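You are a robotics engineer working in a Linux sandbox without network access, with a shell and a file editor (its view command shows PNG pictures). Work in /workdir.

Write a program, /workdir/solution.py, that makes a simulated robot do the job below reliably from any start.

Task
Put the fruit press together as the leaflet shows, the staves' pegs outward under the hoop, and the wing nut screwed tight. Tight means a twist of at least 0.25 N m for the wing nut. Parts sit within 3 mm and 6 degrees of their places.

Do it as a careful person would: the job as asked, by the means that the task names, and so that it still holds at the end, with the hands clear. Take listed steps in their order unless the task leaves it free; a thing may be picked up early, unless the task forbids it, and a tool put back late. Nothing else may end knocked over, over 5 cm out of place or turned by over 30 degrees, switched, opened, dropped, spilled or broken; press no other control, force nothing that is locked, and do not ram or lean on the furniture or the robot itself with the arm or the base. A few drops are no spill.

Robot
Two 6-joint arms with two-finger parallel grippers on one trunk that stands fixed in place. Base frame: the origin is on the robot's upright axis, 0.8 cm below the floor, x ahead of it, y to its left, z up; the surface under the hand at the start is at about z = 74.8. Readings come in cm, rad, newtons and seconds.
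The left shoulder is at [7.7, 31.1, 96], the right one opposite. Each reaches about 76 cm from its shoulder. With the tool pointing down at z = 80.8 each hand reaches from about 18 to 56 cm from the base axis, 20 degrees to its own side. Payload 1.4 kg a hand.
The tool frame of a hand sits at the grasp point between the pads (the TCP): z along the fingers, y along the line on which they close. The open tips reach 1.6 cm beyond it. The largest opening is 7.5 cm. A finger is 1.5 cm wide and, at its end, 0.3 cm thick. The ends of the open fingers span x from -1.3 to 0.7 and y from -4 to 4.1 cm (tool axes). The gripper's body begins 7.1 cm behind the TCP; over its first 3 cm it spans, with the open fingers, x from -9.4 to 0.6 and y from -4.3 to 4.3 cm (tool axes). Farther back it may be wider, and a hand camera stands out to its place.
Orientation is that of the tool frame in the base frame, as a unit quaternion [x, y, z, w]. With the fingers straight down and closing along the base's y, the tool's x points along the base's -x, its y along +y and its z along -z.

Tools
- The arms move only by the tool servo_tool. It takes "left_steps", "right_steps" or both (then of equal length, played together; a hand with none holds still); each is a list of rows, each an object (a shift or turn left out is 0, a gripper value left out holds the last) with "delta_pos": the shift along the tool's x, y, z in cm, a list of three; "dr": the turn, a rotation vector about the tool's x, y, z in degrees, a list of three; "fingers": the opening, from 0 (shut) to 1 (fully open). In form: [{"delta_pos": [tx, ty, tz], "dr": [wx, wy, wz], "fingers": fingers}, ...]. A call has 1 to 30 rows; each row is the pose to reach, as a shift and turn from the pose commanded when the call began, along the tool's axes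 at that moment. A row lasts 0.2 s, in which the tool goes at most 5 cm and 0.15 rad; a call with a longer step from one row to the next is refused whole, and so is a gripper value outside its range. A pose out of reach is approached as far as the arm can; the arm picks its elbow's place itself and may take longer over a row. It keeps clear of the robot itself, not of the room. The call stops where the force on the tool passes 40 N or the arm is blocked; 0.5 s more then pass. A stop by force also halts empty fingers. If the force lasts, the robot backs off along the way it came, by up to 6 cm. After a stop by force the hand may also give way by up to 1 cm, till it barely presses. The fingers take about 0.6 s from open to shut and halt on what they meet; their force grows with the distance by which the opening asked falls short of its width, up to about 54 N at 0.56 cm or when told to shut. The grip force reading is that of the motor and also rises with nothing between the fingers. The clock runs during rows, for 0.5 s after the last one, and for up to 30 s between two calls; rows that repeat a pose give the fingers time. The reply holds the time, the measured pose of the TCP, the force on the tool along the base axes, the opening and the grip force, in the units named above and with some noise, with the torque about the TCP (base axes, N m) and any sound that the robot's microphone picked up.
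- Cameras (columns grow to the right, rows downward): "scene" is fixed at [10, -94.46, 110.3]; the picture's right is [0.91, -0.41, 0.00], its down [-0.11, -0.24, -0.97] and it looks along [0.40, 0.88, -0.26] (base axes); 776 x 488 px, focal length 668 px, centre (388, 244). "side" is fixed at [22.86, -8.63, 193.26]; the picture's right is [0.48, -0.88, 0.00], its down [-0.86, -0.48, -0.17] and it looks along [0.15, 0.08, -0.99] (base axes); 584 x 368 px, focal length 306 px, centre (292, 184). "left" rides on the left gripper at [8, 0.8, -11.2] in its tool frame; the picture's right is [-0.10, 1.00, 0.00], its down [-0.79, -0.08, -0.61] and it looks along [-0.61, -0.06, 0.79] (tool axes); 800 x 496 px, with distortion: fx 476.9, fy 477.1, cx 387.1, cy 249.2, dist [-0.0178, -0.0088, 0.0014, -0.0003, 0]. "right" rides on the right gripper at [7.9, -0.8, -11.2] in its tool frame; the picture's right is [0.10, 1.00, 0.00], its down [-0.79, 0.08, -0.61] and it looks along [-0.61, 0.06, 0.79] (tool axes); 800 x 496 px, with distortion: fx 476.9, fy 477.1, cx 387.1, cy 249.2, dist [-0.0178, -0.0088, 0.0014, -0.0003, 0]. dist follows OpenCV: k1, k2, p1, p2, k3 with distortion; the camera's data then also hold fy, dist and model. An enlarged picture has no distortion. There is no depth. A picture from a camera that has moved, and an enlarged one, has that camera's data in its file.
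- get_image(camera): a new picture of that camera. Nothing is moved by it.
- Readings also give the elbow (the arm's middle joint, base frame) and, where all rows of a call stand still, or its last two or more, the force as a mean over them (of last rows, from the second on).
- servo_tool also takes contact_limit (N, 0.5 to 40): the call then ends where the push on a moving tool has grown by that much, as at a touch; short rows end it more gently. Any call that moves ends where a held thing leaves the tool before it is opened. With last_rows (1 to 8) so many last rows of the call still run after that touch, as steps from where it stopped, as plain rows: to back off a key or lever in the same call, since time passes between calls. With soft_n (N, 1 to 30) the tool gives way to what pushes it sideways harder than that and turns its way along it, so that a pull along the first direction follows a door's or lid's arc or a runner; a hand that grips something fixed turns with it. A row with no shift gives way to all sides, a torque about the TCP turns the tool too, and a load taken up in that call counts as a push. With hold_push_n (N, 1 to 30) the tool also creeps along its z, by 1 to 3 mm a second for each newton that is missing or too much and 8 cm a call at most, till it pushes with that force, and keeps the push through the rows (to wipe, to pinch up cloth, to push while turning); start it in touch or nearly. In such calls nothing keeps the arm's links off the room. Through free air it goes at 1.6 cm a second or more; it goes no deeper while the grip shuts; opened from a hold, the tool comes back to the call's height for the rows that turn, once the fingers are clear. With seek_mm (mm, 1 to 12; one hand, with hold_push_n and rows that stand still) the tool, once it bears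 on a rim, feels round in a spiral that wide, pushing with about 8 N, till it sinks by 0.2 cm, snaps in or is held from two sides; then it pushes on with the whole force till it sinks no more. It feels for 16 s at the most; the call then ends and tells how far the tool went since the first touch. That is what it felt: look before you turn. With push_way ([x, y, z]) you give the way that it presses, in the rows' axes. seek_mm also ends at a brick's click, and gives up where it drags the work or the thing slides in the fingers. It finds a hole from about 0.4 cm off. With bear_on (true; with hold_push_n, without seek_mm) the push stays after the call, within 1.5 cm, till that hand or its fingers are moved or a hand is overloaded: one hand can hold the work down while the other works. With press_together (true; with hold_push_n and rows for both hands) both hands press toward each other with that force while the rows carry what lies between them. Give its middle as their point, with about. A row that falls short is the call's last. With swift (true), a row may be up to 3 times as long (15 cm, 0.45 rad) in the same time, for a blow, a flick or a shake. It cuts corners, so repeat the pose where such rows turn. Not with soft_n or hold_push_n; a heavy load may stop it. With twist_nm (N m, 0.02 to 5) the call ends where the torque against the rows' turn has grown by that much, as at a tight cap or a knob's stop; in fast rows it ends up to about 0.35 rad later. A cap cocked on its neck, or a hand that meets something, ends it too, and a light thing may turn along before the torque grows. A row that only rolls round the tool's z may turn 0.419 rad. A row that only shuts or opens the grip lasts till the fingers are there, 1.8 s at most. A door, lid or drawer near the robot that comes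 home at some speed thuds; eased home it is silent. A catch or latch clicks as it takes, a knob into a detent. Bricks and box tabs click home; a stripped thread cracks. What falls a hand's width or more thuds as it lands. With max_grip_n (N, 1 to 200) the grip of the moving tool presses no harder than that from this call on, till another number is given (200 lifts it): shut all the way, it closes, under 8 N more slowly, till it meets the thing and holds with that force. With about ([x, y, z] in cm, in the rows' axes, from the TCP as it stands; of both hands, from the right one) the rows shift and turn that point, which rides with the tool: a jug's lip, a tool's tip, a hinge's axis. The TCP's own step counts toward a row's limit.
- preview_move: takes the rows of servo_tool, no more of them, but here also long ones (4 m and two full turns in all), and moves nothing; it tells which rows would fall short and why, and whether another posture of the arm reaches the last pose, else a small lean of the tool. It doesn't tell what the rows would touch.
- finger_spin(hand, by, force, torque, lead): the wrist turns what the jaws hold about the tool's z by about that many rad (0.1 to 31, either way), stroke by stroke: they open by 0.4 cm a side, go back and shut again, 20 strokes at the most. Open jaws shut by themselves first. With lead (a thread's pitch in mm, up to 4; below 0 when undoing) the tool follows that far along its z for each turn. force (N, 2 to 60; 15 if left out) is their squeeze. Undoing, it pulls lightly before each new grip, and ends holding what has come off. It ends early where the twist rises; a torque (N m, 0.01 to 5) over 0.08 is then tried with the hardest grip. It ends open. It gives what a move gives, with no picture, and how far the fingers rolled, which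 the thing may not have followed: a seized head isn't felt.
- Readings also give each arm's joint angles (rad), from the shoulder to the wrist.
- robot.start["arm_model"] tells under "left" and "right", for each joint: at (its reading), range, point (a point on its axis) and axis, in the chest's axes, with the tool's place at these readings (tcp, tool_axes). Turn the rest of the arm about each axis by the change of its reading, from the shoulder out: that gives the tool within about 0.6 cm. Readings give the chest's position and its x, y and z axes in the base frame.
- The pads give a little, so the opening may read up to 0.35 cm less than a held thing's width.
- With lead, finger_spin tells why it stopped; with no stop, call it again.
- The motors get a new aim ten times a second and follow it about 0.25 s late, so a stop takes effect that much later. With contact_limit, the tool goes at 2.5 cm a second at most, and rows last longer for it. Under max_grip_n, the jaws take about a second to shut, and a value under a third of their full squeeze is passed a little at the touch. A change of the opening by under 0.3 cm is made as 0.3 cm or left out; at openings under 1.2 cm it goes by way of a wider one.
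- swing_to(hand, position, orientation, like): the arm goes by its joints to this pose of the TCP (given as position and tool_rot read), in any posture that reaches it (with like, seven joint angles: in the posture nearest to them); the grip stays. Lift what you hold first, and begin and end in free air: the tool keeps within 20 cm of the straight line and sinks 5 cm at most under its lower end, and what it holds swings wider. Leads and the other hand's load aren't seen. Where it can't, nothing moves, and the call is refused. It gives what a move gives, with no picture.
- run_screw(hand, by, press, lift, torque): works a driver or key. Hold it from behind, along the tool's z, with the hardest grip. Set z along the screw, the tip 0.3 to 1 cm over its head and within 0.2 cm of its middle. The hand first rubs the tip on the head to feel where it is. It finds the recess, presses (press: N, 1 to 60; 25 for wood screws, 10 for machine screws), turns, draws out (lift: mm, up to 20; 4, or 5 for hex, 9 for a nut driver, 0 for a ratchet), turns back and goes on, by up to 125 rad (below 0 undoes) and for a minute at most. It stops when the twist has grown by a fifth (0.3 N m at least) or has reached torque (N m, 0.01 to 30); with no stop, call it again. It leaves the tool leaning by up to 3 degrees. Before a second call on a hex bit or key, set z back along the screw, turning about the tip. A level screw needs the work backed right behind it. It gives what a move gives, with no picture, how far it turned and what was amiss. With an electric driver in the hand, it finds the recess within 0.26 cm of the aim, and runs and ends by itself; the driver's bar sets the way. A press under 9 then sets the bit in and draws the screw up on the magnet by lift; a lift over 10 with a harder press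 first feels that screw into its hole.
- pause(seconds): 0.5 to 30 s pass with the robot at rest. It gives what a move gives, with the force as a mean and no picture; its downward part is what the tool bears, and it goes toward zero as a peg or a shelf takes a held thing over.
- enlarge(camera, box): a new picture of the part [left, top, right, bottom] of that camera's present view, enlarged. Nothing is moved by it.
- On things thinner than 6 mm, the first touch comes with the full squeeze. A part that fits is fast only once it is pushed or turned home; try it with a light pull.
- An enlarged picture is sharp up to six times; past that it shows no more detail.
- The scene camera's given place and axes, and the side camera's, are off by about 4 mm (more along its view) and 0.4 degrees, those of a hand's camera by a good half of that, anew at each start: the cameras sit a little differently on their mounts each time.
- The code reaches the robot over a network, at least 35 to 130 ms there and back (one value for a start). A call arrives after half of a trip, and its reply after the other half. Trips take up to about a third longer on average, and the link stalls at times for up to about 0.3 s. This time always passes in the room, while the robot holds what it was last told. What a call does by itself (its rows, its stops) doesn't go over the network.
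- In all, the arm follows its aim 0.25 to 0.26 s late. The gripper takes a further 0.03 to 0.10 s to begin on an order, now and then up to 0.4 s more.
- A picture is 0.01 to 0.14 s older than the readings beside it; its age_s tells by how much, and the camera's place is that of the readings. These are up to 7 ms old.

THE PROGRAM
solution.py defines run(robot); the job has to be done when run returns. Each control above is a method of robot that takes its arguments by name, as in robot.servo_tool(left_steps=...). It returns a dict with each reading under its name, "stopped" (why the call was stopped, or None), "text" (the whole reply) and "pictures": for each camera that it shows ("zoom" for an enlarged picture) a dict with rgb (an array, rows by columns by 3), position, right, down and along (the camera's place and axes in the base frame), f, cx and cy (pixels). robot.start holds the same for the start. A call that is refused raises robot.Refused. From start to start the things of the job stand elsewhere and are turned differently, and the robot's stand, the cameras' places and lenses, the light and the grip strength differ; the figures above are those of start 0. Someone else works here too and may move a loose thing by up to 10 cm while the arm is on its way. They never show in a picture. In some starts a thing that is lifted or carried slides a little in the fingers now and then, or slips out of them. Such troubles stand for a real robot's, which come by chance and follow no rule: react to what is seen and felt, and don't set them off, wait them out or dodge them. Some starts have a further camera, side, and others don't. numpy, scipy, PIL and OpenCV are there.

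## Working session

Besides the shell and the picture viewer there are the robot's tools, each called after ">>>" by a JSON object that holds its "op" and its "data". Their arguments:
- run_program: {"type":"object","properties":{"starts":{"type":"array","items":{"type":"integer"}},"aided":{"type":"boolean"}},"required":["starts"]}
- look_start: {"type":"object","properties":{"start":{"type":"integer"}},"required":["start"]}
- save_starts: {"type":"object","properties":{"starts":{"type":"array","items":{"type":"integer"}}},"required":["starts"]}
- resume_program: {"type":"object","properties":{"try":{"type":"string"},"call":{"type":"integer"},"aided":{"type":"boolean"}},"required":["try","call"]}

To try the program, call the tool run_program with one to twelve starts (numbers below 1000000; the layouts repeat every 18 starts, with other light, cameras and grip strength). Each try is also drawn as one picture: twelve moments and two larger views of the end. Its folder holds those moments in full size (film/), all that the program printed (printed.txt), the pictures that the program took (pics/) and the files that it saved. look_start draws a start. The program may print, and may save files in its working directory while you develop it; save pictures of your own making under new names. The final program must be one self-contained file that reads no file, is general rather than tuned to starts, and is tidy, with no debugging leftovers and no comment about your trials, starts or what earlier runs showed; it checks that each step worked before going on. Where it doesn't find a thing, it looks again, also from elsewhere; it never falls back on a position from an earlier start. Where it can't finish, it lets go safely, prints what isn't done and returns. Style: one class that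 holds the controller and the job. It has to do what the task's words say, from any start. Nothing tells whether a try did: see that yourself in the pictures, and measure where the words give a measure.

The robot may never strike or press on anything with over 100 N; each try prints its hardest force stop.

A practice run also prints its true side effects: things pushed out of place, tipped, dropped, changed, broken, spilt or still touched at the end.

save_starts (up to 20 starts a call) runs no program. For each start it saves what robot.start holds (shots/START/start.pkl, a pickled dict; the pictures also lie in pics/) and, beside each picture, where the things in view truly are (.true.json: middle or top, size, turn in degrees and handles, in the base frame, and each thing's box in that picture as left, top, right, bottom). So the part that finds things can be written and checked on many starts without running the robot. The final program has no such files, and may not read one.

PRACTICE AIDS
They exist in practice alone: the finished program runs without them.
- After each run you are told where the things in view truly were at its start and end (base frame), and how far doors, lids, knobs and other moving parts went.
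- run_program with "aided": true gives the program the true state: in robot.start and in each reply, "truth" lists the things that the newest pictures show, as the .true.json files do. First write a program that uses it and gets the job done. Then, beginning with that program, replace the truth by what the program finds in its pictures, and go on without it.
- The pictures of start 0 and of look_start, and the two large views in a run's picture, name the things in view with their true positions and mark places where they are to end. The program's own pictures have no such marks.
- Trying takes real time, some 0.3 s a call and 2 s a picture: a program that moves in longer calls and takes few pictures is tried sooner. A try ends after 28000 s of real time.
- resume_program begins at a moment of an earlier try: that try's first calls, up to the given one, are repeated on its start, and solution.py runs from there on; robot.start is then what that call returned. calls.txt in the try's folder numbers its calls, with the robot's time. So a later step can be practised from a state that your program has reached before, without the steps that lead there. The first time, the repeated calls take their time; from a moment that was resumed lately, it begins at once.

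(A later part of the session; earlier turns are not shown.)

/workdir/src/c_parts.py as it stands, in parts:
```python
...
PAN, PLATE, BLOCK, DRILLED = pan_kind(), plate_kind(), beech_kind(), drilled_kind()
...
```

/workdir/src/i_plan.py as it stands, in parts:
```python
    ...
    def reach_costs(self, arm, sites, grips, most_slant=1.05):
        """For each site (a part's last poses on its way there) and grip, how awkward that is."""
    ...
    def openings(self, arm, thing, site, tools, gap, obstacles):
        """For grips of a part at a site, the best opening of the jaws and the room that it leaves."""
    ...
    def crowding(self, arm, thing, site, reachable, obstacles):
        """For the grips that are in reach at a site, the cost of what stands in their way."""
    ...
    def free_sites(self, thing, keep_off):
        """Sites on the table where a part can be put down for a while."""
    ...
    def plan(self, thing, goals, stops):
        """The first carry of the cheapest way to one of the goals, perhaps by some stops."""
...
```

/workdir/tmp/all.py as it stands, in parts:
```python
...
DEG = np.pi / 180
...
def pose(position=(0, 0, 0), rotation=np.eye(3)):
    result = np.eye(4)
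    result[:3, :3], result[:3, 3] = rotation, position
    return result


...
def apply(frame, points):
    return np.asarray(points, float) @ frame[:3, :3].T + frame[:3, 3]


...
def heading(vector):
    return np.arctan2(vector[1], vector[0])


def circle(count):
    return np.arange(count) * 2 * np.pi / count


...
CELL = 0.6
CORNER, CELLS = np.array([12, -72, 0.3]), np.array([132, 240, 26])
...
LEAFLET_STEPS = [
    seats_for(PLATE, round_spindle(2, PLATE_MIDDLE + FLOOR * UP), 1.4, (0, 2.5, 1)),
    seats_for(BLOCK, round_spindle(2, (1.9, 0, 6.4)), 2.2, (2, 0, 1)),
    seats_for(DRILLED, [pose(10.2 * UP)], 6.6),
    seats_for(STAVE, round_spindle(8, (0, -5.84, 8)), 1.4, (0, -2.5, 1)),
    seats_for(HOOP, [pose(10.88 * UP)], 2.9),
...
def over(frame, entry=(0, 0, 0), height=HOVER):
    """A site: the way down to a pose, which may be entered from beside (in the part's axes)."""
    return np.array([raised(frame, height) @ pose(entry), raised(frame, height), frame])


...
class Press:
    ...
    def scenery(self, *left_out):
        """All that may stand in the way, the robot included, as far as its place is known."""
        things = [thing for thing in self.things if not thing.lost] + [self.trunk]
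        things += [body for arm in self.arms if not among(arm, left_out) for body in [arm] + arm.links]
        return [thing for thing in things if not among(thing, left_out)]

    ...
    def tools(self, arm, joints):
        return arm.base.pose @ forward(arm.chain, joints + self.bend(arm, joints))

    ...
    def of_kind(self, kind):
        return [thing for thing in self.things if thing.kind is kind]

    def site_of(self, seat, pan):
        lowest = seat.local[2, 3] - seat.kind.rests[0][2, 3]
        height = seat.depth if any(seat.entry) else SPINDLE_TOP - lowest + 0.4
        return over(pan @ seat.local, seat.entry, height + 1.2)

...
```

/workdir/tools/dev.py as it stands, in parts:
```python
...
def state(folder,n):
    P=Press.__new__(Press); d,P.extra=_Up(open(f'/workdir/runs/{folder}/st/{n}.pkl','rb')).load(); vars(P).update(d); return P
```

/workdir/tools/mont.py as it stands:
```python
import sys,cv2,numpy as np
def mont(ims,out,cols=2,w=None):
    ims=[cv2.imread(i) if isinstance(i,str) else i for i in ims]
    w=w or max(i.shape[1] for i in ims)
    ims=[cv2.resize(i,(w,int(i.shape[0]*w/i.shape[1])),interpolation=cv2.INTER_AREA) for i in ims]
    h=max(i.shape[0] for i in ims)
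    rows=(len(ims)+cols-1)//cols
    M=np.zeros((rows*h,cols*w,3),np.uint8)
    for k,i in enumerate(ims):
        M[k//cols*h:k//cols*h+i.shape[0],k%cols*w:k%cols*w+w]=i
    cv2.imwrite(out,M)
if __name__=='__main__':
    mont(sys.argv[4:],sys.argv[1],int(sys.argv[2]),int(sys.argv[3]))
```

```bash
cd /workdir && cat src/k_job* src/z_run* tools/devtail.py tools/dev.py tools/ed.py exp/x4.py exp/r1.py
```

```text
    # ------------------------------------------------------------ the steps

    def sits(self, thing, seat):
        step = self.offset(thing, seat)
        return not thing.lost and length(step[:3]) < 0.24 and length(step[3:]) < 4.5 * DEG

    def of_kind(self, kind):
        return [thing for thing in self.things if thing.kind is kind]

    def site_of(self, seat, pan):
        lowest = seat.local[2, 3] - seat.kind.rests[0][2, 3]
        height = seat.depth if any(seat.entry) else SPINDLE_TOP - lowest + 0.4
        return over(pan @ seat.local, seat.entry, height + 1.2)

    def deliver(self, parts, goals):
        """Does the next carry of one of some parts. Gives it, if the part now hangs over a goal."""
        if self.find_lost():
            return None
        carry = self.best_carry(parts, goals)
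        if not carry:
            self.swivel(parts[0])
        elif self.fetch(carry):
            if carry.goal is not None:
                return carry
            self.put_down(carry)
        return None

    def install(self, seats):
        """Gets all parts of a kind into their seats."""
        kind = seats[0].kind
        parts = self.of_kind(kind)
        for _ in range(12 + 5 * len(parts)):
            loose = [part for part in parts if not any(self.sits(part, seat) for seat in seats)]
            free = [seat for seat in seats if not any(self.sits(part, seat) for part in parts)]
            if not loose:
                return
            astray = [part for part in loose if length((part.pose - self.pan.pose)[:2, 3]) < 10]
            carry = self.deliver(astray or loose, [self.site_of(seat, self.pan.pose) for seat in free])
            if carry and self.insert(carry, free[carry.goal]):
                self.release(carry, self.pan)
                self.note("  LEFT", kind.name, (self.offset(carry.thing, free[carry.goal]) * [1, 1, 1, 57, 57, 57]).round(2))  # DEV
            elif carry and carry.arm.load:
                break
        raise Stuck(f"a {kind.name} isn't in its place")

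    # ------------------------------------------------------------ the pan

    def in_the_way(self, shift):
        """The things that the pan would come close to if it slid by shift."""
        shifts = np.linspace(0, 1, 8)[1:, None, None] * shift
        return [thing for thing in self.things[1:] if not thing.lost and distance_to(
            PAN.blocks, apply(inverse(self.pan.pose), apply(thing.pose, thing.kind.outline) - shifts)
        ).min() < (1.5 if thing.kind.mass else 0.5)]

    def best_shift(self):
        """By how much the pan should slide so that the arms reach all its seats well."""
        steps = np.arange(-14, 15, 2)
        shifts = np.array([(x, y, 0) for x in steps[steps < 3] for y in steps], float)
        on_table = self.table[cell_of(self.pan.pose[:3, 3] + shifts)[:2]] > 11
        shifts = shifts[on_table | ~shifts.any(1)]
        pans = np.array([pose(shift) @ self.pan.pose for shift in shifts])
        costs = 6 * shifts.any(1) + 0.5 * length(shifts)
        tasks = [(seat.kind, [self.site_of(seat, np.eye(4))]) for step in LEAFLET_STEPS[:-1] for seat in step]
        for kind, sites in tasks + [(NUT, [site]) for site in self.nut_sites(np.eye(4))[:6]]:
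            sites = (pans[:, None, None] @ sites @ kind.twins[:, None]).reshape(-1, 3, 4, 4)
            homes = [self.nearer_arm(part.pose) for part in self.of_kind(kind)]
            ways = [self.reach_costs(arm, sites, kind.grips, 0.07)[:, kind.grips.costs < 1]
                    + CARRY_COST * np.mean([home is not arm for home in homes]) * (kind is not NUT)
                    for arm in self.arms]
            costs += np.minimum(np.min(ways, 0).reshape(len(pans), -1).min(1), 25)
        for k, shift in enumerate(shifts):
            if shift.any():
                costs[k] += sum(CARRY_COST if thing.kind.mass else np.inf for thing in self.in_the_way(shift))
        self.note("pan", self.pan.pose[:2, 3].round(), "shift", shifts[costs.argmin()], costs.min().round(), costs[~shifts.any(1)].round(), level=0)  # DEV
        return shifts[costs.argmin()]

    def drag(self, carry, place):
        """Slides the pan, held by its spindle, to a place; the hand bears some of its weight."""
        arm, pan, pull = carry.arm, self.pan, 9
        first = arm.pose
        goal = first[:3, 3] + (place - pan.pose[:3, 3]) * (1, 1, 0)
        for _ in range(20):
            way = (goal - arm.pose[:3, 3]) * (1, 1, 0)
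            if length(way) < 0.8:
                break
            aim = goal - unit(way) * max(length(way) - 2, 0)
            arm.force = pull * unit(way) + 7 * UP
            if not self.follow(arm, self.line(arm, pose(aim, first[:3, :3])), pace=0.4, free=False):
                break
            self.note("  drag", round(pull, 1), (arm.pose[:3, 3] - aim).round(1), round(apart(arm.pose, first)[1] / DEG), self.reply[arm.name + "_contact_force"], arm.gap)  # DEV
            pull = np.clip(pull + 1.5 * (aim - arm.pose[:3, 3]) @ unit(way), 0, 28)
        arm.force = np.zeros(3)
        self.relax(arm)
        self.attach(pan, None, pose(pan.pose[:3, 3] * (1, 1, 0)) @ turn(heading(pan.pose[:, 0])),
                    [0.6, 0.6, 0.03, 0.002, 0.002, 0.1])
        arm.load = None
        self.set_gap(arm, 4)
        self.follow(arm, self.line(arm, raised(arm.pose, 1) @ pose(-5 * UP)), pace=0.4)
        views = []
        for view in self.circle_round(arm, apply(pan.pose, UP * 4), 3):
            self.find_pan(view)
            views.append(view)
        self.prepare(views, pan)
        self.check_turn(pan, views)
        self.review(views)

    def draw_pan_near(self):
        """Where the pan is too far off for the work, clears a way and draws it nearer."""
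        pan = self.pan
        place = pan.pose[:3, 3] + self.best_shift()
        for _ in range(25):
            shift = (place - pan.pose[:3, 3]) * (1, 1, 0)
            if length(shift) < 1.8:
                return
            way = np.array([pose(part * shift) @ pan.pose for part in (1 / 3, 2 / 3, 1)])
            blocking = [thing for thing in self.in_the_way(shift) if thing.kind.mass]
            carry = self.plan(pan, [way], [])
            if not blocking and np.isinf(carry.cost):
                blocking = sorted(self.things[3:], key=lambda thing: apart(thing.pose, way[-1])[0])
            if blocking:
                keep_off = [altered(pan, pose=frame, kind=altered(PAN, blocks=[column(15, (0, 9))]))
                            for frame in way]
                carry = self.deliver(blocking[:1], self.free_sites(blocking[0], keep_off))
                if carry:
                    self.put_down(carry)
            elif not self.find_lost() and self.take(carry):
                self.note("drag", carry.text, level=0)  # DEV
                self.drag(carry, place)
        raise Stuck("the pan can't be drawn within reach")

    # ------------------------------------------------------------ the wing nut

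    @staticmethod
    def nut_sites(pan):
        """The nut over the spindle, turned on by a first stroke, and just set on."""
        tops = [pan @ frame for frame in round_spindle(12, (SPINDLE_TOP + 1.5) * UP)]
        return [np.array([raised(top, 2), top @ turn(-0.6), top]) for top in tops]

    def on_spindle(self, nut, angle=0.0, rise=0.0):
        """The nut's pose set straight on the spindle, screwed on by an angle and then raised."""
        local = inverse(self.pan.pose) @ nut.pose
        height = local[2, 3] - PITCH * angle / (2 * np.pi) + rise
        return self.pan.pose @ turn(heading(local[:, 0]) - angle) @ pose(UP * height)

    def stroke(self, arm, nut, angle, pace, **options):
        frames = [self.on_spindle(nut, part, -0.2) for part in np.linspace(0, angle, 14)[1:]]
        done = self.bring(arm, np.array(frames), pace=pace, free=False, **options)
        self.note("  stroke", round(angle, 2), (difference(inverse(self.pan.pose) @ nut.pose, np.eye(4)) * [1, 1, 1, 57, 57, 57]).round(2), "J6 %.2f" % arm.joints[5], self.reply[arm.name + "_contact_force"], self.reply[arm.name + "_moment"], arm.gap)  # DEV
        return done

    def screw_nut(self):
        nut, pan = self.of_kind(NUT)[0], self.pan
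        carry = None
        while not carry:
            carry = self.deliver([nut], [site @ [np.eye(4), turn(-1.6), np.eye(4)] for site in self.nut_sites(pan.pose)])
        arm, goal = carry.arm, carry.site[-1]
        self.bring(arm, np.array([raised(goal, 0.7)]), pace=0.3)
        self.watch(arm, nut, SLIDE / 2, True)
        self.settle(arm, raised(goal, 0.4) @ inverse(nut.local), apply(nut.local, -1.5 * UP), 0.08, 5)
        self.keep("nut hover", carry)  # DEV
        self.bring(arm, np.array([raised(goal, -0.7)]), pace=0.12, free=False)
        self.note("  down", (inverse(pan.pose) @ nut.pose)[:3, 3].round(2), self.reply[arm.name + "_contact_force"])  # DEV
        self.stroke(arm, nut, 1.6 - arm.joints[5], 0.6, twist_nm=0.4)
        grip = facing((0, 0, -0.1), -UP, Y) @ pose(-PAD)
        for _ in range(20):
            self.relax(arm)
            self.attach(nut, pan, nut.pose, DROP)
            arm.load = None
            self.set_gap(arm, 5.5)
            self.follow(arm, self.line(arm, raised(arm.pose, 3.4)), pace=0.4, rest=0)
            tools = np.array([self.on_spindle(nut, 0, 3.4) @ twin @ grip for twin in NUT.twins])
            joints = self.postures(arm, tools)
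            k = np.argmin(np.abs(joints[:, 5] + 0.35))
            nut.local = nut.local @ NUT.twins[k]
            self.refresh()
            back = arm.joints[5] - joints[k, 5]
            self.follow(arm, self.postures(arm, np.array([self.on_spindle(nut, a, 3.5) @ grip for a in np.linspace(back, 0, 14)])))
            self.watch(arm, nut, DROP, True)
            height = nut.local[2, 3]
            self.note("nut", (difference(nut.local, np.eye(4)) * [1, 1, 1, 57, 57, 57]).round(2), level=0)  # DEV
            tool = self.on_spindle(nut) @ grip
            self.follow(arm, self.line(arm, tool), pace=0.3)
            self.settle(arm, tool, PAD, 0.2, 2)
            self.set_gap(arm, 0)
            self.attach(nut, arm, self.on_spindle(nut), SLIDE / 4)
            arm.load = nut
            if not self.stroke(arm, nut, 1.6 - arm.joints[5], 0.9 if height > 15.1 else 0.3, twist_nm=0.25):
                break
        for _ in range(8):
            self.play(arm, np.tile(arm.command + (0, 0, 0, 0, 0, 0.02), (3, 1)))
            self.note("  tighten", arm.joints[5].round(3), (arm.command - arm.joints)[5].round(3), self.reply[arm.name + "_contact_force"], self.reply[arm.name + "_moment"], level=0)  # DEV
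            if abs(self.reply[arm.name + "_moment"][2]) > 0.7:
                break
        self.keep("tight")  # DEV

    def work(self):
        self.survey()
        self.keep("surveyed")  # DEV
        self.draw_pan_near()
        for seats in LEAFLET_STEPS:
            self.keep("before " + seats[0].kind.name)  # DEV
            self.install(seats)
        self.keep("before nut")  # DEV
        self.screw_nut()

def run(robot):
    Press(robot).work()

# ---------------- development hooks
import sys,os,pickle,time,copy
sys.path.insert(0,'/workdir/tools')
np.set_printoptions(precision=3,suppress=True,linewidth=200)
exec(open('/workdir/tools/devfun.py').read())
_log=open('log.txt','a'); _n=[0]; _tr=[]; _T0=time.time()
def _note(s,*a,level=1):
    line='[%d|%d|%d] '%(s.reply['t'],s.robot.n,_n[0])+' '.join(str(x) for x in a)
    print(line,file=_log,flush=True)
    if level==0: print(line)
def _debug(s,v):
    os.makedirs('dbg',exist_ok=True); _n[0]+=1
    cv2.imwrite('dbg/%03d.jpg'%_n[0],overlay(s,v),[cv2.IMWRITE_JPEG_QUALITY,80])
def _trace(s,arm,chunk):
    r=s.reply; h=arm.name
    with open('trace.pkl','ab') as f: pickle.dump(dict(h=h,t=r['t'],chunk=chunk,q=arm.joints,F=r.get(h+'_mean force') or r[h+'_contact_force'],M=r[h+'_moment'],w=r[h+'_width'],g=r[h+'_grasp_force'],load=arm.load.kind.name if arm.load else None),f)
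Press.note=_note; Press.debug=_debug; Press.trace=_trace; Press.keep=lambda s,*a:None
class Rec:
    """records all replies so that a run can be replayed offline, or fast-forwarded on resume"""
    def __init__(s,robot,replay=None,upto=0):
        s.r=robot; s.n=0; s.Refused=robot.Refused if robot else KeyError; s.old=open(replay,'rb') if replay else None; s.upto=upto
        s.f=open('rec.pkl','wb') if robot else None
        s.start=s.load()[2] if replay else robot.start; s.save('start',{},s.start); s.truth=s.start.get('truth')
    def load(s):
        n,k,r=pickle.load(s.old)
        if isinstance(r,dict):
            for p in r.get('pictures',{}).values(): p['rgb']=cv2.imdecode(p['rgb'],1)
        return n,k,r
    def save(s,n,k,r):
        if not s.f: return
        if isinstance(r,dict): r={**r,'pictures':{c:{**p,'rgb':cv2.imencode('.png',np.asarray(p['rgb']))[1]} for c,p in (r.get('pictures') or {}).items()}}
        pickle.dump((n,k,r),s.f); s.f.flush()
    def __getattr__(s,name):
        def f(**k):
            if s.old and s.n<s.upto:
                n,k0,r=s.load(); assert n==name,(s.n,n,name)
            else:
                try: r=getattr(s.r,name)(**k)
                except s.Refused as e: r=str(e)
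            s.n+=1; s.save(name,k,r)
            if isinstance(r,str): raise s.Refused(r)
            return r
        return f
def run(robot):
    P=Press(Rec(robot))
    try: (experiment if 'experiment' in globals() else Press.work)(P)
    except Exception:
        import traceback; P.note(traceback.format_exc()[-500:],level=0)
    finally: P.note('END real',round(time.time()-_T0),'cpu',round(time.process_time()),level=0)
_KINDS=[PAN,PLATE,BLOCK,DRILLED,STAVE,HOOP,DISC,NUT,RACK,LEAFLET]
class _Pk(pickle.Pickler):
    def persistent_id(s,o): return next((k.name for k in _KINDS if k is o),None) if type(o) is SimpleNamespace else None
class _Up(pickle.Unpickler):
    def persistent_load(s,n): return next(k for k in _KINDS if k.name==n)
def _keep(s,name,extra=None):
    if name=='survey': return
    os.makedirs('st',exist_ok=True)
    with open('st/%d.pkl'%s.robot.n,'wb') as f: _Pk(f).dump(({k:v for k,v in vars(s).items() if k!='robot'},extra))
    s.note('CHECKPOINT',name,s.robot.n)
Press.keep=_keep
def resume(P,path):
    d,extra=_Up(open(path,'rb')).load(); vars(P).update(d); return extra
if 'RESUME' in open('/workdir/tmp/resume.txt').read():
    def run(robot):
        _,folder,n=open('/workdir/tmp/resume.txt').read().split()
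        R=Rec(robot); R.n=int(n); now=R.start
        R.start=Rec(None,'/workdir/runs/%s/rec.pkl'%folder).start; R.f.seek(0); R.f.truncate(); R.save('start',{},R.start)
        P=Press(R); P.extra=resume(P,'/workdir/runs/%s/st/%s.pkl'%(folder,n))
        print('resumed',[np.subtract(now[h+'_position'],P.reply[h+'_position']).round(2) for h in('left','right')] if 'left_position' in now else 'pic')
        try: resumed(P)
        except Exception:
            import traceback; P.note(traceback.format_exc()[-500:],level=0)
        finally: P.note('END real',round(time.time()-_T0),'cpu',round(time.process_time()),level=0)
import sys,os,pickle,json,time,glob
sys.path.insert(0,'/workdir/tools')
exec(compile(''.join(open(f).read() for f in sorted(glob.glob('/workdir/src/*.py'))),'/workdir/tmp/all.py','exec'))
open('/workdir/tmp/all.py','w').write(''.join(open(f).read() for f in sorted(glob.glob('/workdir/src/*.py'))))
from mont import mont
from truth import truth
np.set_printoptions(precision=3,suppress=True,linewidth=200)
exec(open('/workdir/tools/devfun.py').read())
def records(path):
    R=[]
    with open(path+'/rec.pkl','rb') as f:
        while True:
            try: R.append(pickle.load(f))
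            except EOFError: return R
def decoded(r): return {**r,'pictures':{c:{**p,'rgb':cv2.imdecode(p['rgb'],1)} for c,p in r['pictures'].items()}}
class Loose:
    """replays a record picture by picture"""
    Refused=KeyError
    def __init__(s,path): s.R=records(path); s.start=decoded(s.R[0][2]); s.n=0
    def __getattr__(s,name):
        def f(**k):
            j=next(i for i in range(s.n+1,len(s.R)) if s.R[i][0] in('get_image','enlarge'))
            if name in('get_image','enlarge'):
                j=next(i for i in range(j,len(s.R)) if s.R[i][1].get('camera')==k['camera']); s.R.insert(s.n+1,s.R.pop(j)) if s.R[j-1][0]=='enlarge' else None
                s.n=next(i for i in range(s.n+1,len(s.R)) if s.R[i][0] in('get_image','enlarge')); return decoded(s.R[s.n][2])
            return next(s.R[i][2] for i in range(j,-1,-1) if 'left_position' in s.R[i][2])
        return f
Press.debug=lambda s,v:None; Press.trace=lambda s,*a:None; Press.keep=lambda s,*a:None
Press.note=lambda s,*a,level=1:print(*a) if level<=VERB[0] else None
VERB=[1]
def surveyed(path):
    P=Press(Loose(path)); out=[]
    def keep(n,v): out.append(v); raise StopIteration
    P.keep=keep; P.route=lambda arm,goal:goal[None]
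    try: P.survey()
    except StopIteration: pass
    return P,out[0]
def refit(P,views,kind,make,par,rounds=6,sig=.3):
    """fits shape parameters; make(**par) gives a shape"""
    names=list(par); p0=dict(par)
    for it in range(rounds):
        s=kind.shape=make(**par); D=[]
        for n in names:
            e=make(**{**par,n:par[n]+1e-4}).ends; D.append((e[s.edge,0]+s.along[:,None]*(e[s.edge,1]-e[s.edge,0])-s.points)/1e-4)
        D=np.array(D); H=np.eye(len(names))/sig**2; g=np.array([p0[n]-par[n] for n in names])/sig**2; sup=[]
        for v,others,things in views:
            d=render(v,others,blank(v))
            for t in things:
                e=visible_edges(v,d,t)
                if len(e.points)<30: continue
                W=np.diag([.1]*3+[.004]*3)**2; f=fit_edges(v,t.pose,e,W); sup.append(f.support)
                blur=max(1.2,6*(1-1.3*it/rounds))*v.f/apart(v.pose,t.pose)[0]/13
                pl,wo=find_steps(v,e,project(v,apply(t.pose,e.points))[0],int(3*blur)+2); b=wo*np.exp(-.5*((pl-(f.slopes@f.step)[:,None]*(it>rounds/2))/blur)**2)
                m=pl[np.arange(len(b)),b.argmax(1)]; w=b.max(1)/(b.max(1)+.25)/blur**2/3
                J=np.c_[f.slopes,np.einsum('pnj,nj->np',D[:,e.index],f.slopes[:,:3]@t.pose[:3,:3])]
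                A=J.T*w@J; c=J.T*w@m; K=A[6:,:6]@inverse(A[:6,:6]+inverse(W)); H+=A[6:,6:]-K@A[:6,6:]; g+=c[6:]-K@c[:6]
        for n,x in zip(names,np.linalg.solve(H,g)): par[n]+=float(x)
        print(np.mean(sup).round(2),end=' ')
    print(kind.name,{n:round(x,2) for n,x in par.items()})
def traces(path):
    R=[]
    with open(path+'/trace.pkl','rb') as f:
        while True:
            try: R.append(pickle.load(f))
            except EOFError: return R
def start_of(path): return pickle.load(open(path+'/rec.pkl','rb'))[2]
_KINDS=[PAN,PLATE,BLOCK,DRILLED,STAVE,HOOP,DISC,NUT,RACK,LEAFLET]
class _Up(pickle.Unpickler):
    def persistent_load(s,n): return next(k for k in _KINDS if k.name==n)
def state(folder,n):
    P=Press.__new__(Press); d,P.extra=_Up(open(f'/workdir/runs/{folder}/st/{n}.pkl','rb')).load(); vars(P).update(d); return P
"""tiny edit helper: sub(file, old, new), between(file, start, end, new)"""
import glob
def _f(f): return glob.glob(f'/workdir/src/{f}*.py')[0] if len(f)<3 else f
def sub(f,old,new,n=1):
    f=_f(f); s=open(f).read(); assert s.count(old)>=1 and (n==0 or s.count(old)==n),(f,s.count(old),old); open(f,'w').write(s.replace(old,new))
def between(f,a,b,new):
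    f=_f(f); s=open(f).read(); assert s.count(a)==1,(f,s.count(a),a); i=s.index(a); j=s.index(b,i+1) if b else len(s); open(f,'w').write(s[:i]+new+s[j:])
del LEAFLET_STEPS[3:5]
def resumed(P):
    if P.extra:
        c,seat=P.extra
        if P.insert(c,seat): P.release(c,P.pan); P.note('LEFT',(P.offset(c.thing,seat)*[1,1,1,57,57,57]).round(2),level=0)
    for seats in LEAFLET_STEPS:
        P.keep("before " + seats[0].kind.name); P.install(seats)
    P.keep('before nut')
```

```bash
cd /workdir && ./lg 018_start19 | head -70; ls runs/018_start19 runs/018_start19/st; cat tools/devfun.py; cat tools/truth.py
```

```text
[0|0|0]   turn pan [0.16 0.13 0.14 0.13 0.14 0.12 0.13 0.12 0.14 0.13 0.15 0.14 0.14 0.12 0.14 0.12]
[6|3|2]   turn pan [0.25 0.07 0.24 0.06 0.23 0.07 0.24 0.07 0.24 0.16 0.23 0.06 0.23 0.06 0.23 0.1 ]
[104|60|31]   turn pan [1.26 0.42 1.13 0.42 1.16 0.42 1.13 0.41 1.15 0.42 1.14 0.44 1.15 0.42 1.14 0.43]
[104|60|61] CHECKPOINT surveyed 60
[104|60|61] pan [54. -8.] shift [-6. -4.  0.] 12.0 [131.]
[104|60|61] LOOK FOR stave [0. 0. 0.]
[152|74|69]   found [ 36.5 -13.2   4.8] [-0.    0.01  1.  ]
[152|74|69] plan stave 4.9 [('r', [37.0, -13.0], 0, 1.0), ('r', [46.0, -55.0], 0, 1.0)]
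[168|82|71]   in hand [ 0.01  0.02 -0.08 -0.35  0.07 -0.11]
[172|84|72]   in hand [ 0.02  0.02 -0.11 -0.38  0.   -0.31]
[195|98|74] drag [('r', [54.0, -8.0], 50, 1.2), ('r', [48.0, -12.0], 50, 1.2)]
[197|99|74]   drag 9 [0.5 0.1 0.2] 2 [12.4, 6.4, -10.6] 1.11
[199|100|74]   drag 9.8 [0.4 0.1 0.2] 1 [12.4, 6.4, -10.4] 1.11
[201|101|74]   drag 10.3 [0.4 0.1 0.2] 1 [11.2, 6.4, -10.2] 1.11
[203|102|74]   drag 11.0 [0.4 0.  0.1] 1 [12.0, 6.5, -8.9] 1.11
[205|103|74]   drag 11.6 [-0.1  0.2  0.1] 0 [12.2, 3.7, -2.6] 1.11
[223|113|77]   turn pan [0.77 0.17 0.75 0.18 0.73 0.17 0.72 0.19 0.73 0.21 0.73 0.18 0.73 0.19 0.73 0.19]
[223|113|80] CHECKPOINT before half plate 113
[223|113|80] swivel half plate 57 66
[244|119|81] LOOK FOR half plate [ 43. -45.   0.]
[253|127|90]   found [ 44.3 -44.7   0.9] [0.   0.01 1.  ]
[253|127|90] swivel half plate 34 51
[272|133|91] LOOK FOR half plate [ 45. -44.   0.]
[281|141|100]   found [ 44.7 -43.3   0.9] [0.   0.01 1.  ]
[281|141|100] plan half plate 12.7 [('r', [45.0, -43.0], 29, 1.4), ('r', [46.0, -12.0], 30, 1.4)]
[299|150|102]   in hand [ 0.01 -0.02 -0.01  0.23 -0.08  0.27]
[305|153|103]   in hand [ 0.02 -0.02 -0.04  0.21  0.06  0.09]
[316|162|106]   try 0 aim [0. 0.] hover [0.12 0.02 1.9 ] -> [ 0.   -0.06  0.6   0.08  0.02  0.1 ] [-0.8, 0.2, 2.2]
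[318|163|106]   down [ 0.15  0.01 -0.03  0.07  0.13  0.07] [-1.5, 0.7, 6.1]
[322|169|109]   LEFT half plate [ 0.02 -0.07 -0.02 -0.21 -0.36  0.36]
[322|169|109] swivel half plate 66 25
[344|176|110] LOOK FOR half plate [ 58. -45.   0.]
[354|184|119]   found [ 58.2 -44.7   0.9] [0.   0.01 1.  ]
[354|184|119] swivel half plate 34 45
[373|190|120] LOOK FOR half plate [ 58. -44.   0.]
[384|199|129]   found [ 58.5 -43.2   0.9] [-0. -0.  1.]
[384|199|129] swivel half plate -34 31
[404|205|130] LOOK FOR half plate [ 58. -44.   0.]
[416|214|139]   found [ 57.1 -43.7   0.9] [-0.  0.  1.]
[416|214|139] swivel half plate -34 30
[437|221|140] LOOK FOR half plate [ 56. -45.   0.]
[448|230|149]   found [ 56.  -44.3   0.9] [0. 0. 1.]
[448|230|149] swivel half plate 34 35
[467|236|150] LOOK FOR half plate [ 56. -43.   0.]
[478|245|159]   found [ 56.2 -42.6   0.9] [-0.  0.  1.]
[478|245|159] swivel half plate -34 36
[497|251|160] LOOK FOR half plate [ 56. -44.   0.]
[508|260|169]   found [ 55.3 -43.2   0.9] [-0.  0.  1.]
[508|260|169] swivel half plate -34 30
[526|266|170] LOOK FOR half plate [ 55. -44.   0.]
[534|274|179]   found [ 54.5 -43.6   0.9] [0.   0.01 1.  ]
[534|274|179] swivel half plate 34 36
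[552|280|180] LOOK FOR half plate [ 55. -42.   0.]
[560|288|189]   found [ 54.5 -42.1   0.9] [ 0. -0.  1.]
[560|288|189] swivel half plate -34 44
[580|295|190] Traceback (most recent call last):
  File "solution.py", line 2065, in run
    try: (experiment if 'experiment' in globals() else Press.work)(P)
         ~~~~~~~~~~~~~~~~~~~~~~~~~~~~~~~~~~~~~~~~~~~~~~~~~~~~~~~~~^^^
  File "solution.py", line 2013, in work
    self.install(seats)
    ~~~~~~~~~~~~^^^^^^^
  File "solution.py", line 1855, in install
    raise Stuck(f"a {kind.name} isn't in its place")
<run_path>.Stuck: a half plate isn't in its place

[580|295|190] END real 458 cpu 53
runs/018_start19:
calls.txt
dbg
film
film.png
log.txt
pics
printed.txt
rec.pkl
solution.py
st
trace.pkl

runs/018_start19/st:
113.pkl
60.pkl
KIND={'press pan':PAN,'oak stave':STAVE,'steel hoop':HOOP,'half plate':PLATE,'beech block':BLOCK,'drilled block':DRILLED,'iron disc':DISC}
def true_pose(t):
    P=pose(t['centre'])@turn(t['yaw']*DEG); k=KIND[t['name']]
    return P@pose((0,1.3,-7.5) if k is PAN else (0,.45,0) if k is STAVE else PLATE_MIDDLE-(0,2.6,1.8) if k is PLATE else (0,0,0))
def start(i): return pickle.load(open(f'/workdir/shots/{i}/start.pkl','rb'))
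def overlay(P,view,scale=1,things=None):
    im=cv2.cvtColor(view.image,cv2.COLOR_RGB2BGR)
    im=cv2.resize(im,None,fx=scale,fy=scale,interpolation=cv2.INTER_CUBIC)
    B=things or P.scenery(view.camera.parent)+P.arms; d=render(view,B,blank(view))
    for b in B:
        e=visible_edges(view,d,b); f=getattr(b,'fit',None); px=project(view,apply(b.pose,e.points))[0]
        c=(255,255,0) if f and f.support>FOUND else (255,0,255) if f else (0,200,255)
        for p in px: cv2.circle(im,tuple(np.rint(((p+.5)*scale-.5)*16).astype(int)),10,c,-1,cv2.LINE_AA,4)
        if f and len(px): cv2.putText(im,'%d/%d'%(f.support*100,f.weight*100),tuple((px.mean(0)*scale).astype(int)),0,.45,(255,255,255),1,cv2.LINE_AA)
    return im

def compare(P,T):
    """found things against the truth"""
    z=[t for t in T if t['name']=='press pan'][0]; G=true_pose(z)@inverse(P.pan.pose); out=[]
    for t in T:
        c=[b for b in P.things if b.kind is KIND[t['name']] and not b.lost]
        if not c: out.append(t['name']+' MISSING'); continue
        b=min(c,key=lambda b:apart(G@b.pose,true_pose(t))[0]); d,a=apart(G@b.pose@b.kind.twins,true_pose(t))
        out.append('%s %.1f/%d'%(b.kind.name[:2],d[0],a.min()/DEG)+('!!!' if d[0]>1 or a.min()>.3 else ''))
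    return ' '.join(out)+' lost:'+str([b.kind.name for b in P.things if b.lost])
import json,glob
def truth(i):
    T={}
    for f in glob.glob(f'/workdir/shots/{i}/pics/*.true.json'):
        for t in json.load(open(f))['things']:
            T[(t['name'],tuple(t['centre']))]=t
    return sorted(T.values(),key=lambda t:t['name'])
```

View /workdir/start0/pics/000_scene.png

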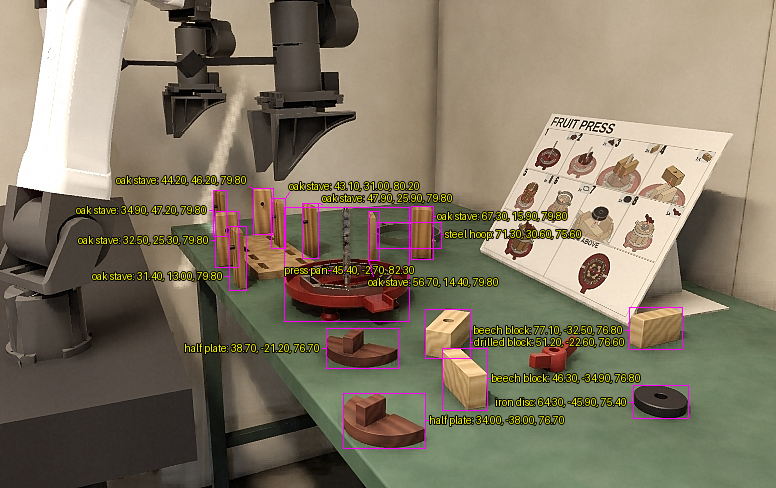

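```bash
cd /workdir && cat > tmp/d1.py <<'E'
from dev import *
P=state('018_start19',113)
seats=LEAFLET_STEPS[0]
goals=[P.site_of(s,P.pan.pose) for s in seats]
print(P.pan.pose[:3,3], heading(P.pan.pose[:,0])/DEG)
for th in P.of_kind(PLATE):
    print(th.pose[:3,3],heading(th.pose[:,0])/DEG)
    sites=np.array([over(th.pose)]+goals); obs=P.scenery(th,*P.arms)
    for arm in P.arms:
        c=P.reach_costs(arm,sites,PLATE.grips)
        for i,s in enumerate(sites):
            ok=np.isfinite(c[i]); cr=P.crowding(arm,th,s,ok,obs)
            print(' ',arm.name,i,[(int(g),round(float(c[i,g]),1),round(float(cr[g]),1)) for g in np.flatnonzero(ok)])
    fs=P.free_sites(th,[]); print(len(fs))
    t=time.time(); print(P.plan(th,goals,fs).cost,time.time()-t)
E
./py tmp/d1.py
```

```text
[ 48.073 -12.081   0.033] -99.95262486531394
[ 41.902 -46.035   0.9  ] -80.91351368227582
  left 0 []
  left 1 [(29, 3.1, inf), (30, 2.4, inf), (31, 1.8, inf), (137, 4.6, inf)]
  left 2 [(65, 3.2, 2.5), (66, 2.5, inf), (67, 1.9, inf), (68, 1.4, inf), (69, 1.0, 2.6), (101, 3.9, inf), (102, 3.3, inf), (103, 2.8, inf), (104, 2.3, inf)]
  right 0 [(0, 0.1, 0.8), (1, 0.1, 1.1), (2, 1.2, 1.2), (30, 2.3, inf), (31, 1.7, inf), (32, 1.1, inf), (33, 0.7, inf), (34, 0.4, 2.0), (35, 0.2, 1.4), (73, 3.6, 0.8), (74, 2.5, 1.0), (75, 2.1, inf), (76, 2.4, inf), (108, 1.3, inf), (109, 1.3, inf), (110, 1.5, inf), (111, 2.8, inf), (138, 3.2, inf), (139, 2.6, 2.1), (140, 2.1, 2.1), (141, 1.7, 1.9), (142, 1.5, 1.5), (143, 1.3, 1.1)]
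  right 1 [(29, 2.8, inf), (30, 2.2, inf), (31, 1.6, inf), (32, 1.1, inf), (33, 0.7, inf), (34, 0.4, inf), (35, 0.2, inf), (101, 3.8, inf), (102, 3.2, inf), (103, 2.6, inf), (104, 2.1, inf), (105, 1.7, inf), (106, 1.5, inf), (107, 1.3, inf), (110, 3.5, inf), (111, 3.2, inf), (112, 3.2, inf), (113, 3.7, inf), (114, 5.1, inf)]
  right 2 [(36, 0.1, inf), (37, 0.2, inf), (65, 3.0, 2.5), (66, 2.3, inf), (67, 1.7, inf), (68, 1.2, inf), (69, 0.8, inf), (70, 0.4, inf), (71, 0.2, inf), (76, 4.6, inf), (77, 5.1, inf), (108, 1.3, inf), (109, 1.3, inf), (110, 2.7, inf), (137, 3.7, inf), (138, 3.1, inf), (139, 2.6, inf), (140, 2.1, inf), (141, 1.7, inf), (142, 1.5, inf), (143, 1.3, inf)]
0
inf 0.0630486011505127
[ 56.214 -45.942   0.904] -83.20839158754956
  left 0 []
  left 1 [(29, 3.1, inf), (30, 2.4, inf), (31, 1.8, inf), (137, 4.6, inf)]
  left 2 [(65, 3.2, 2.5), (66, 2.5, inf), (67, 1.9, inf), (68, 1.4, inf), (69, 1.0, 2.6), (101, 3.9, inf), (102, 3.3, inf), (103, 2.8, inf), (104, 2.3, inf)]
  right 0 [(30, 2.1, inf), (31, 1.5, inf), (32, 1.0, inf), (33, 0.6, inf), (34, 0.3, 2.0), (72, 2.5, 0.6), (73, 1.6, 0.8), (74, 1.7, 1.0), (75, 2.0, 1.4), (76, 2.4, 1.3), (138, 3.2, inf), (139, 2.7, 2.1), (140, 2.2, 2.1), (141, 1.8, 1.9), (142, 2.0, 1.5)]
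  right 1 [(29, 2.8, inf), (30, 2.2, inf), (31, 1.6, inf), (32, 1.1, inf), (33, 0.7, inf), (34, 0.4, inf), (35, 0.2, inf), (101, 3.8, inf), (102, 3.2, inf), (103, 2.6, inf), (104, 2.1, inf), (105, 1.7, inf), (106, 1.5, inf), (107, 1.3, inf), (110, 3.5, inf), (111, 3.2, inf), (112, 3.2, inf), (113, 3.7, inf), (114, 5.1, inf)]
  right 2 [(36, 0.1, inf), (37, 0.2, inf), (65, 3.0, 2.5), (66, 2.3, inf), (67, 1.7, inf), (68, 1.2, inf), (69, 0.8, inf), (70, 0.4, inf), (71, 0.2, inf), (76, 4.6, inf), (77, 5.1, inf), (108, 1.3, inf), (109, 1.3, inf), (110, 2.7, inf), (137, 3.7, inf), (138, 3.1, inf), (139, 2.6, inf), (140, 2.1, inf), (141, 1.7, inf), (142, 1.5, inf), (143, 1.3, inf)]
0
inf 0.06041431427001953
```

```bash
cd /workdir && cat > tmp/d1.py <<'E'
from dev import *
P=state('018_start19',113)
for t in P.things: print(t.kind.name,t.lost,t.pose[:3,3].round(1),round(heading(t.pose[:,0])/DEG))
seats=LEAFLET_STEPS[0]
goals=[P.site_of(s,P.pan.pose) for s in seats]
th=P.of_kind(PLATE)[0]; arm=P.arms[1]
for o in P.scenery(th,*P.arms):
    print(o.kind.name,P.openings(arm,th,goals[0],PLATE.grips.tools[[33,34,35]],1.4,[o]))
im=np.clip(P.table*8+100,0,255).astype(np.uint8)
im=cv2.cvtColor(cv2.resize(im,None,fx=4,fy=4,interpolation=0),cv2.COLOR_GRAY2BGR)
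for t in P.things:
    for p in apply(t.pose,t.kind.shape.points): 
        c=((p-CORNER)/CELL*4).astype(int); cv2.circle(im,(int(c[1]),int(c[0])),1,(0,0,255),-1)
cv2.imwrite('tmp/a.jpg',im[::-1,::-1])
E
./py tmp/d1.py
```

```text
pan False [ 48.1 -12.1   0. ] -100
rack False [44.9 18.8  0. ] 90
leaflet False [ 83.1 -17.1   0.9] -91
drilled block False [ 69.1 -46.7   1.8] -82
hoop False [69.3 18.5  0.8] 72
disc False [ 48.6 -27.1   0.6] 28
wing nut False [ 62.8 -30.5   1.5] 80
half plate False [ 41.9 -46.    0.9] -81
beech block False [ 63.2 -60.6   2. ] -155
half plate False [ 56.2 -45.9   0.9] -83
beech block False [ 47.4 -36.1   2. ] 65
stave False [ 45.5 -55.3   5. ] 30
stave False [48.5 35.5  5. ] 125
stave False [41.  33.5  5. ] -14
stave False [44.2 41.3  5. ] -118
stave False [35.4  8.3  5. ] 140
stave False [38.  -0.6  5. ] -114
stave False [51.4 26.5  5. ] -92
stave False [52.5 14.9  5. ] -47
pan (array([3.8, 3.8, 3.8]), array([-1.482, -1.205, -0.374]))
rack (array([3.8, 3.8, 3.8]), array([0.097, 0.184, 0.302]))
leaflet (array([3.8, 3.8, 3.8]), array([0.097, 0.184, 0.302]))
drilled block (array([3.8, 3.8, 3.8]), array([0.097, 0.184, 0.302]))
hoop (array([3.8, 3.8, 3.8]), array([0.097, 0.184, 0.302]))
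disc (array([3.8, 3.8, 3.8]), array([0.097, 0.184, 0.302]))
wing nut (array([3.8, 3.8, 3.8]), array([0.097, 0.184, 0.302]))
beech block (array([3.8, 3.8, 3.8]), array([0.097, 0.184, 0.302]))
half plate (array([3.8, 3.8, 3.8]), array([0.097, 0.184, 0.302]))
beech block (array([3.8, 3.8, 3.8]), array([0.097, 0.184, 0.302]))
stave (array([3.8, 3.8, 3.8]), array([0.097, 0.184, 0.302]))
stave (array([3.8, 3.8, 3.8]), array([0.097, 0.184, 0.302]))
stave (array([3.8, 3.8, 3.8]), array([0.097, 0.184, 0.302]))
stave (array([3.8, 3.8, 3.8]), array([0.097, 0.184, 0.302]))
stave (array([3.8, 3.8, 3.8]), array([0.097, 0.184, 0.302]))
stave (array([3.8, 3.8, 3.8]), array([0.097, 0.184, 0.302]))
stave (array([3.8, 3.8, 3.8]), array([0.097, 0.184, 0.302]))
stave (array([3.8, 3.8, 3.8]), array([0.097, 0.184, 0.302]))
trunk (array([3.8, 3.8, 3.8]), array([0.097, 0.184, 0.302]))
```

View /workdir/tmp/a.jpg

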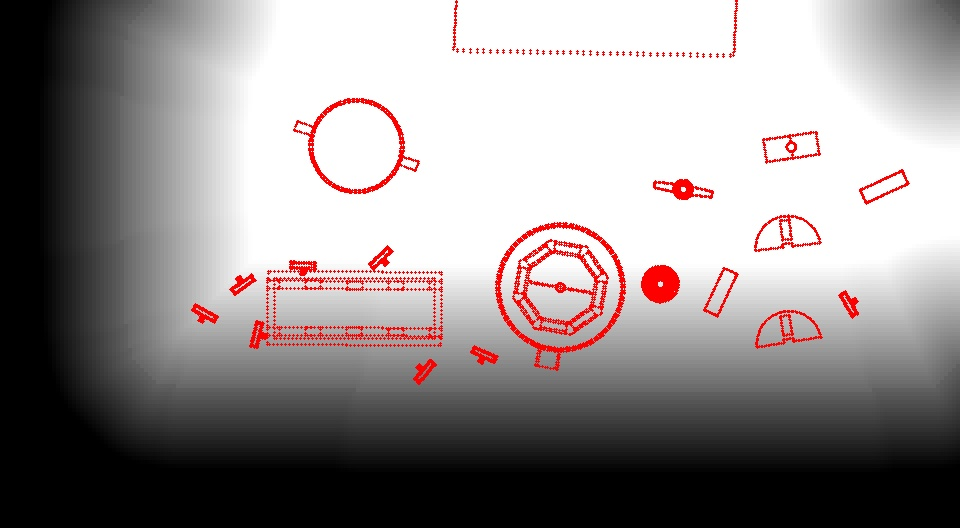

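```bash
cd /workdir && : > tmp/resume.txt && ./build exp/x4.py
```

```text
2093 lines
```

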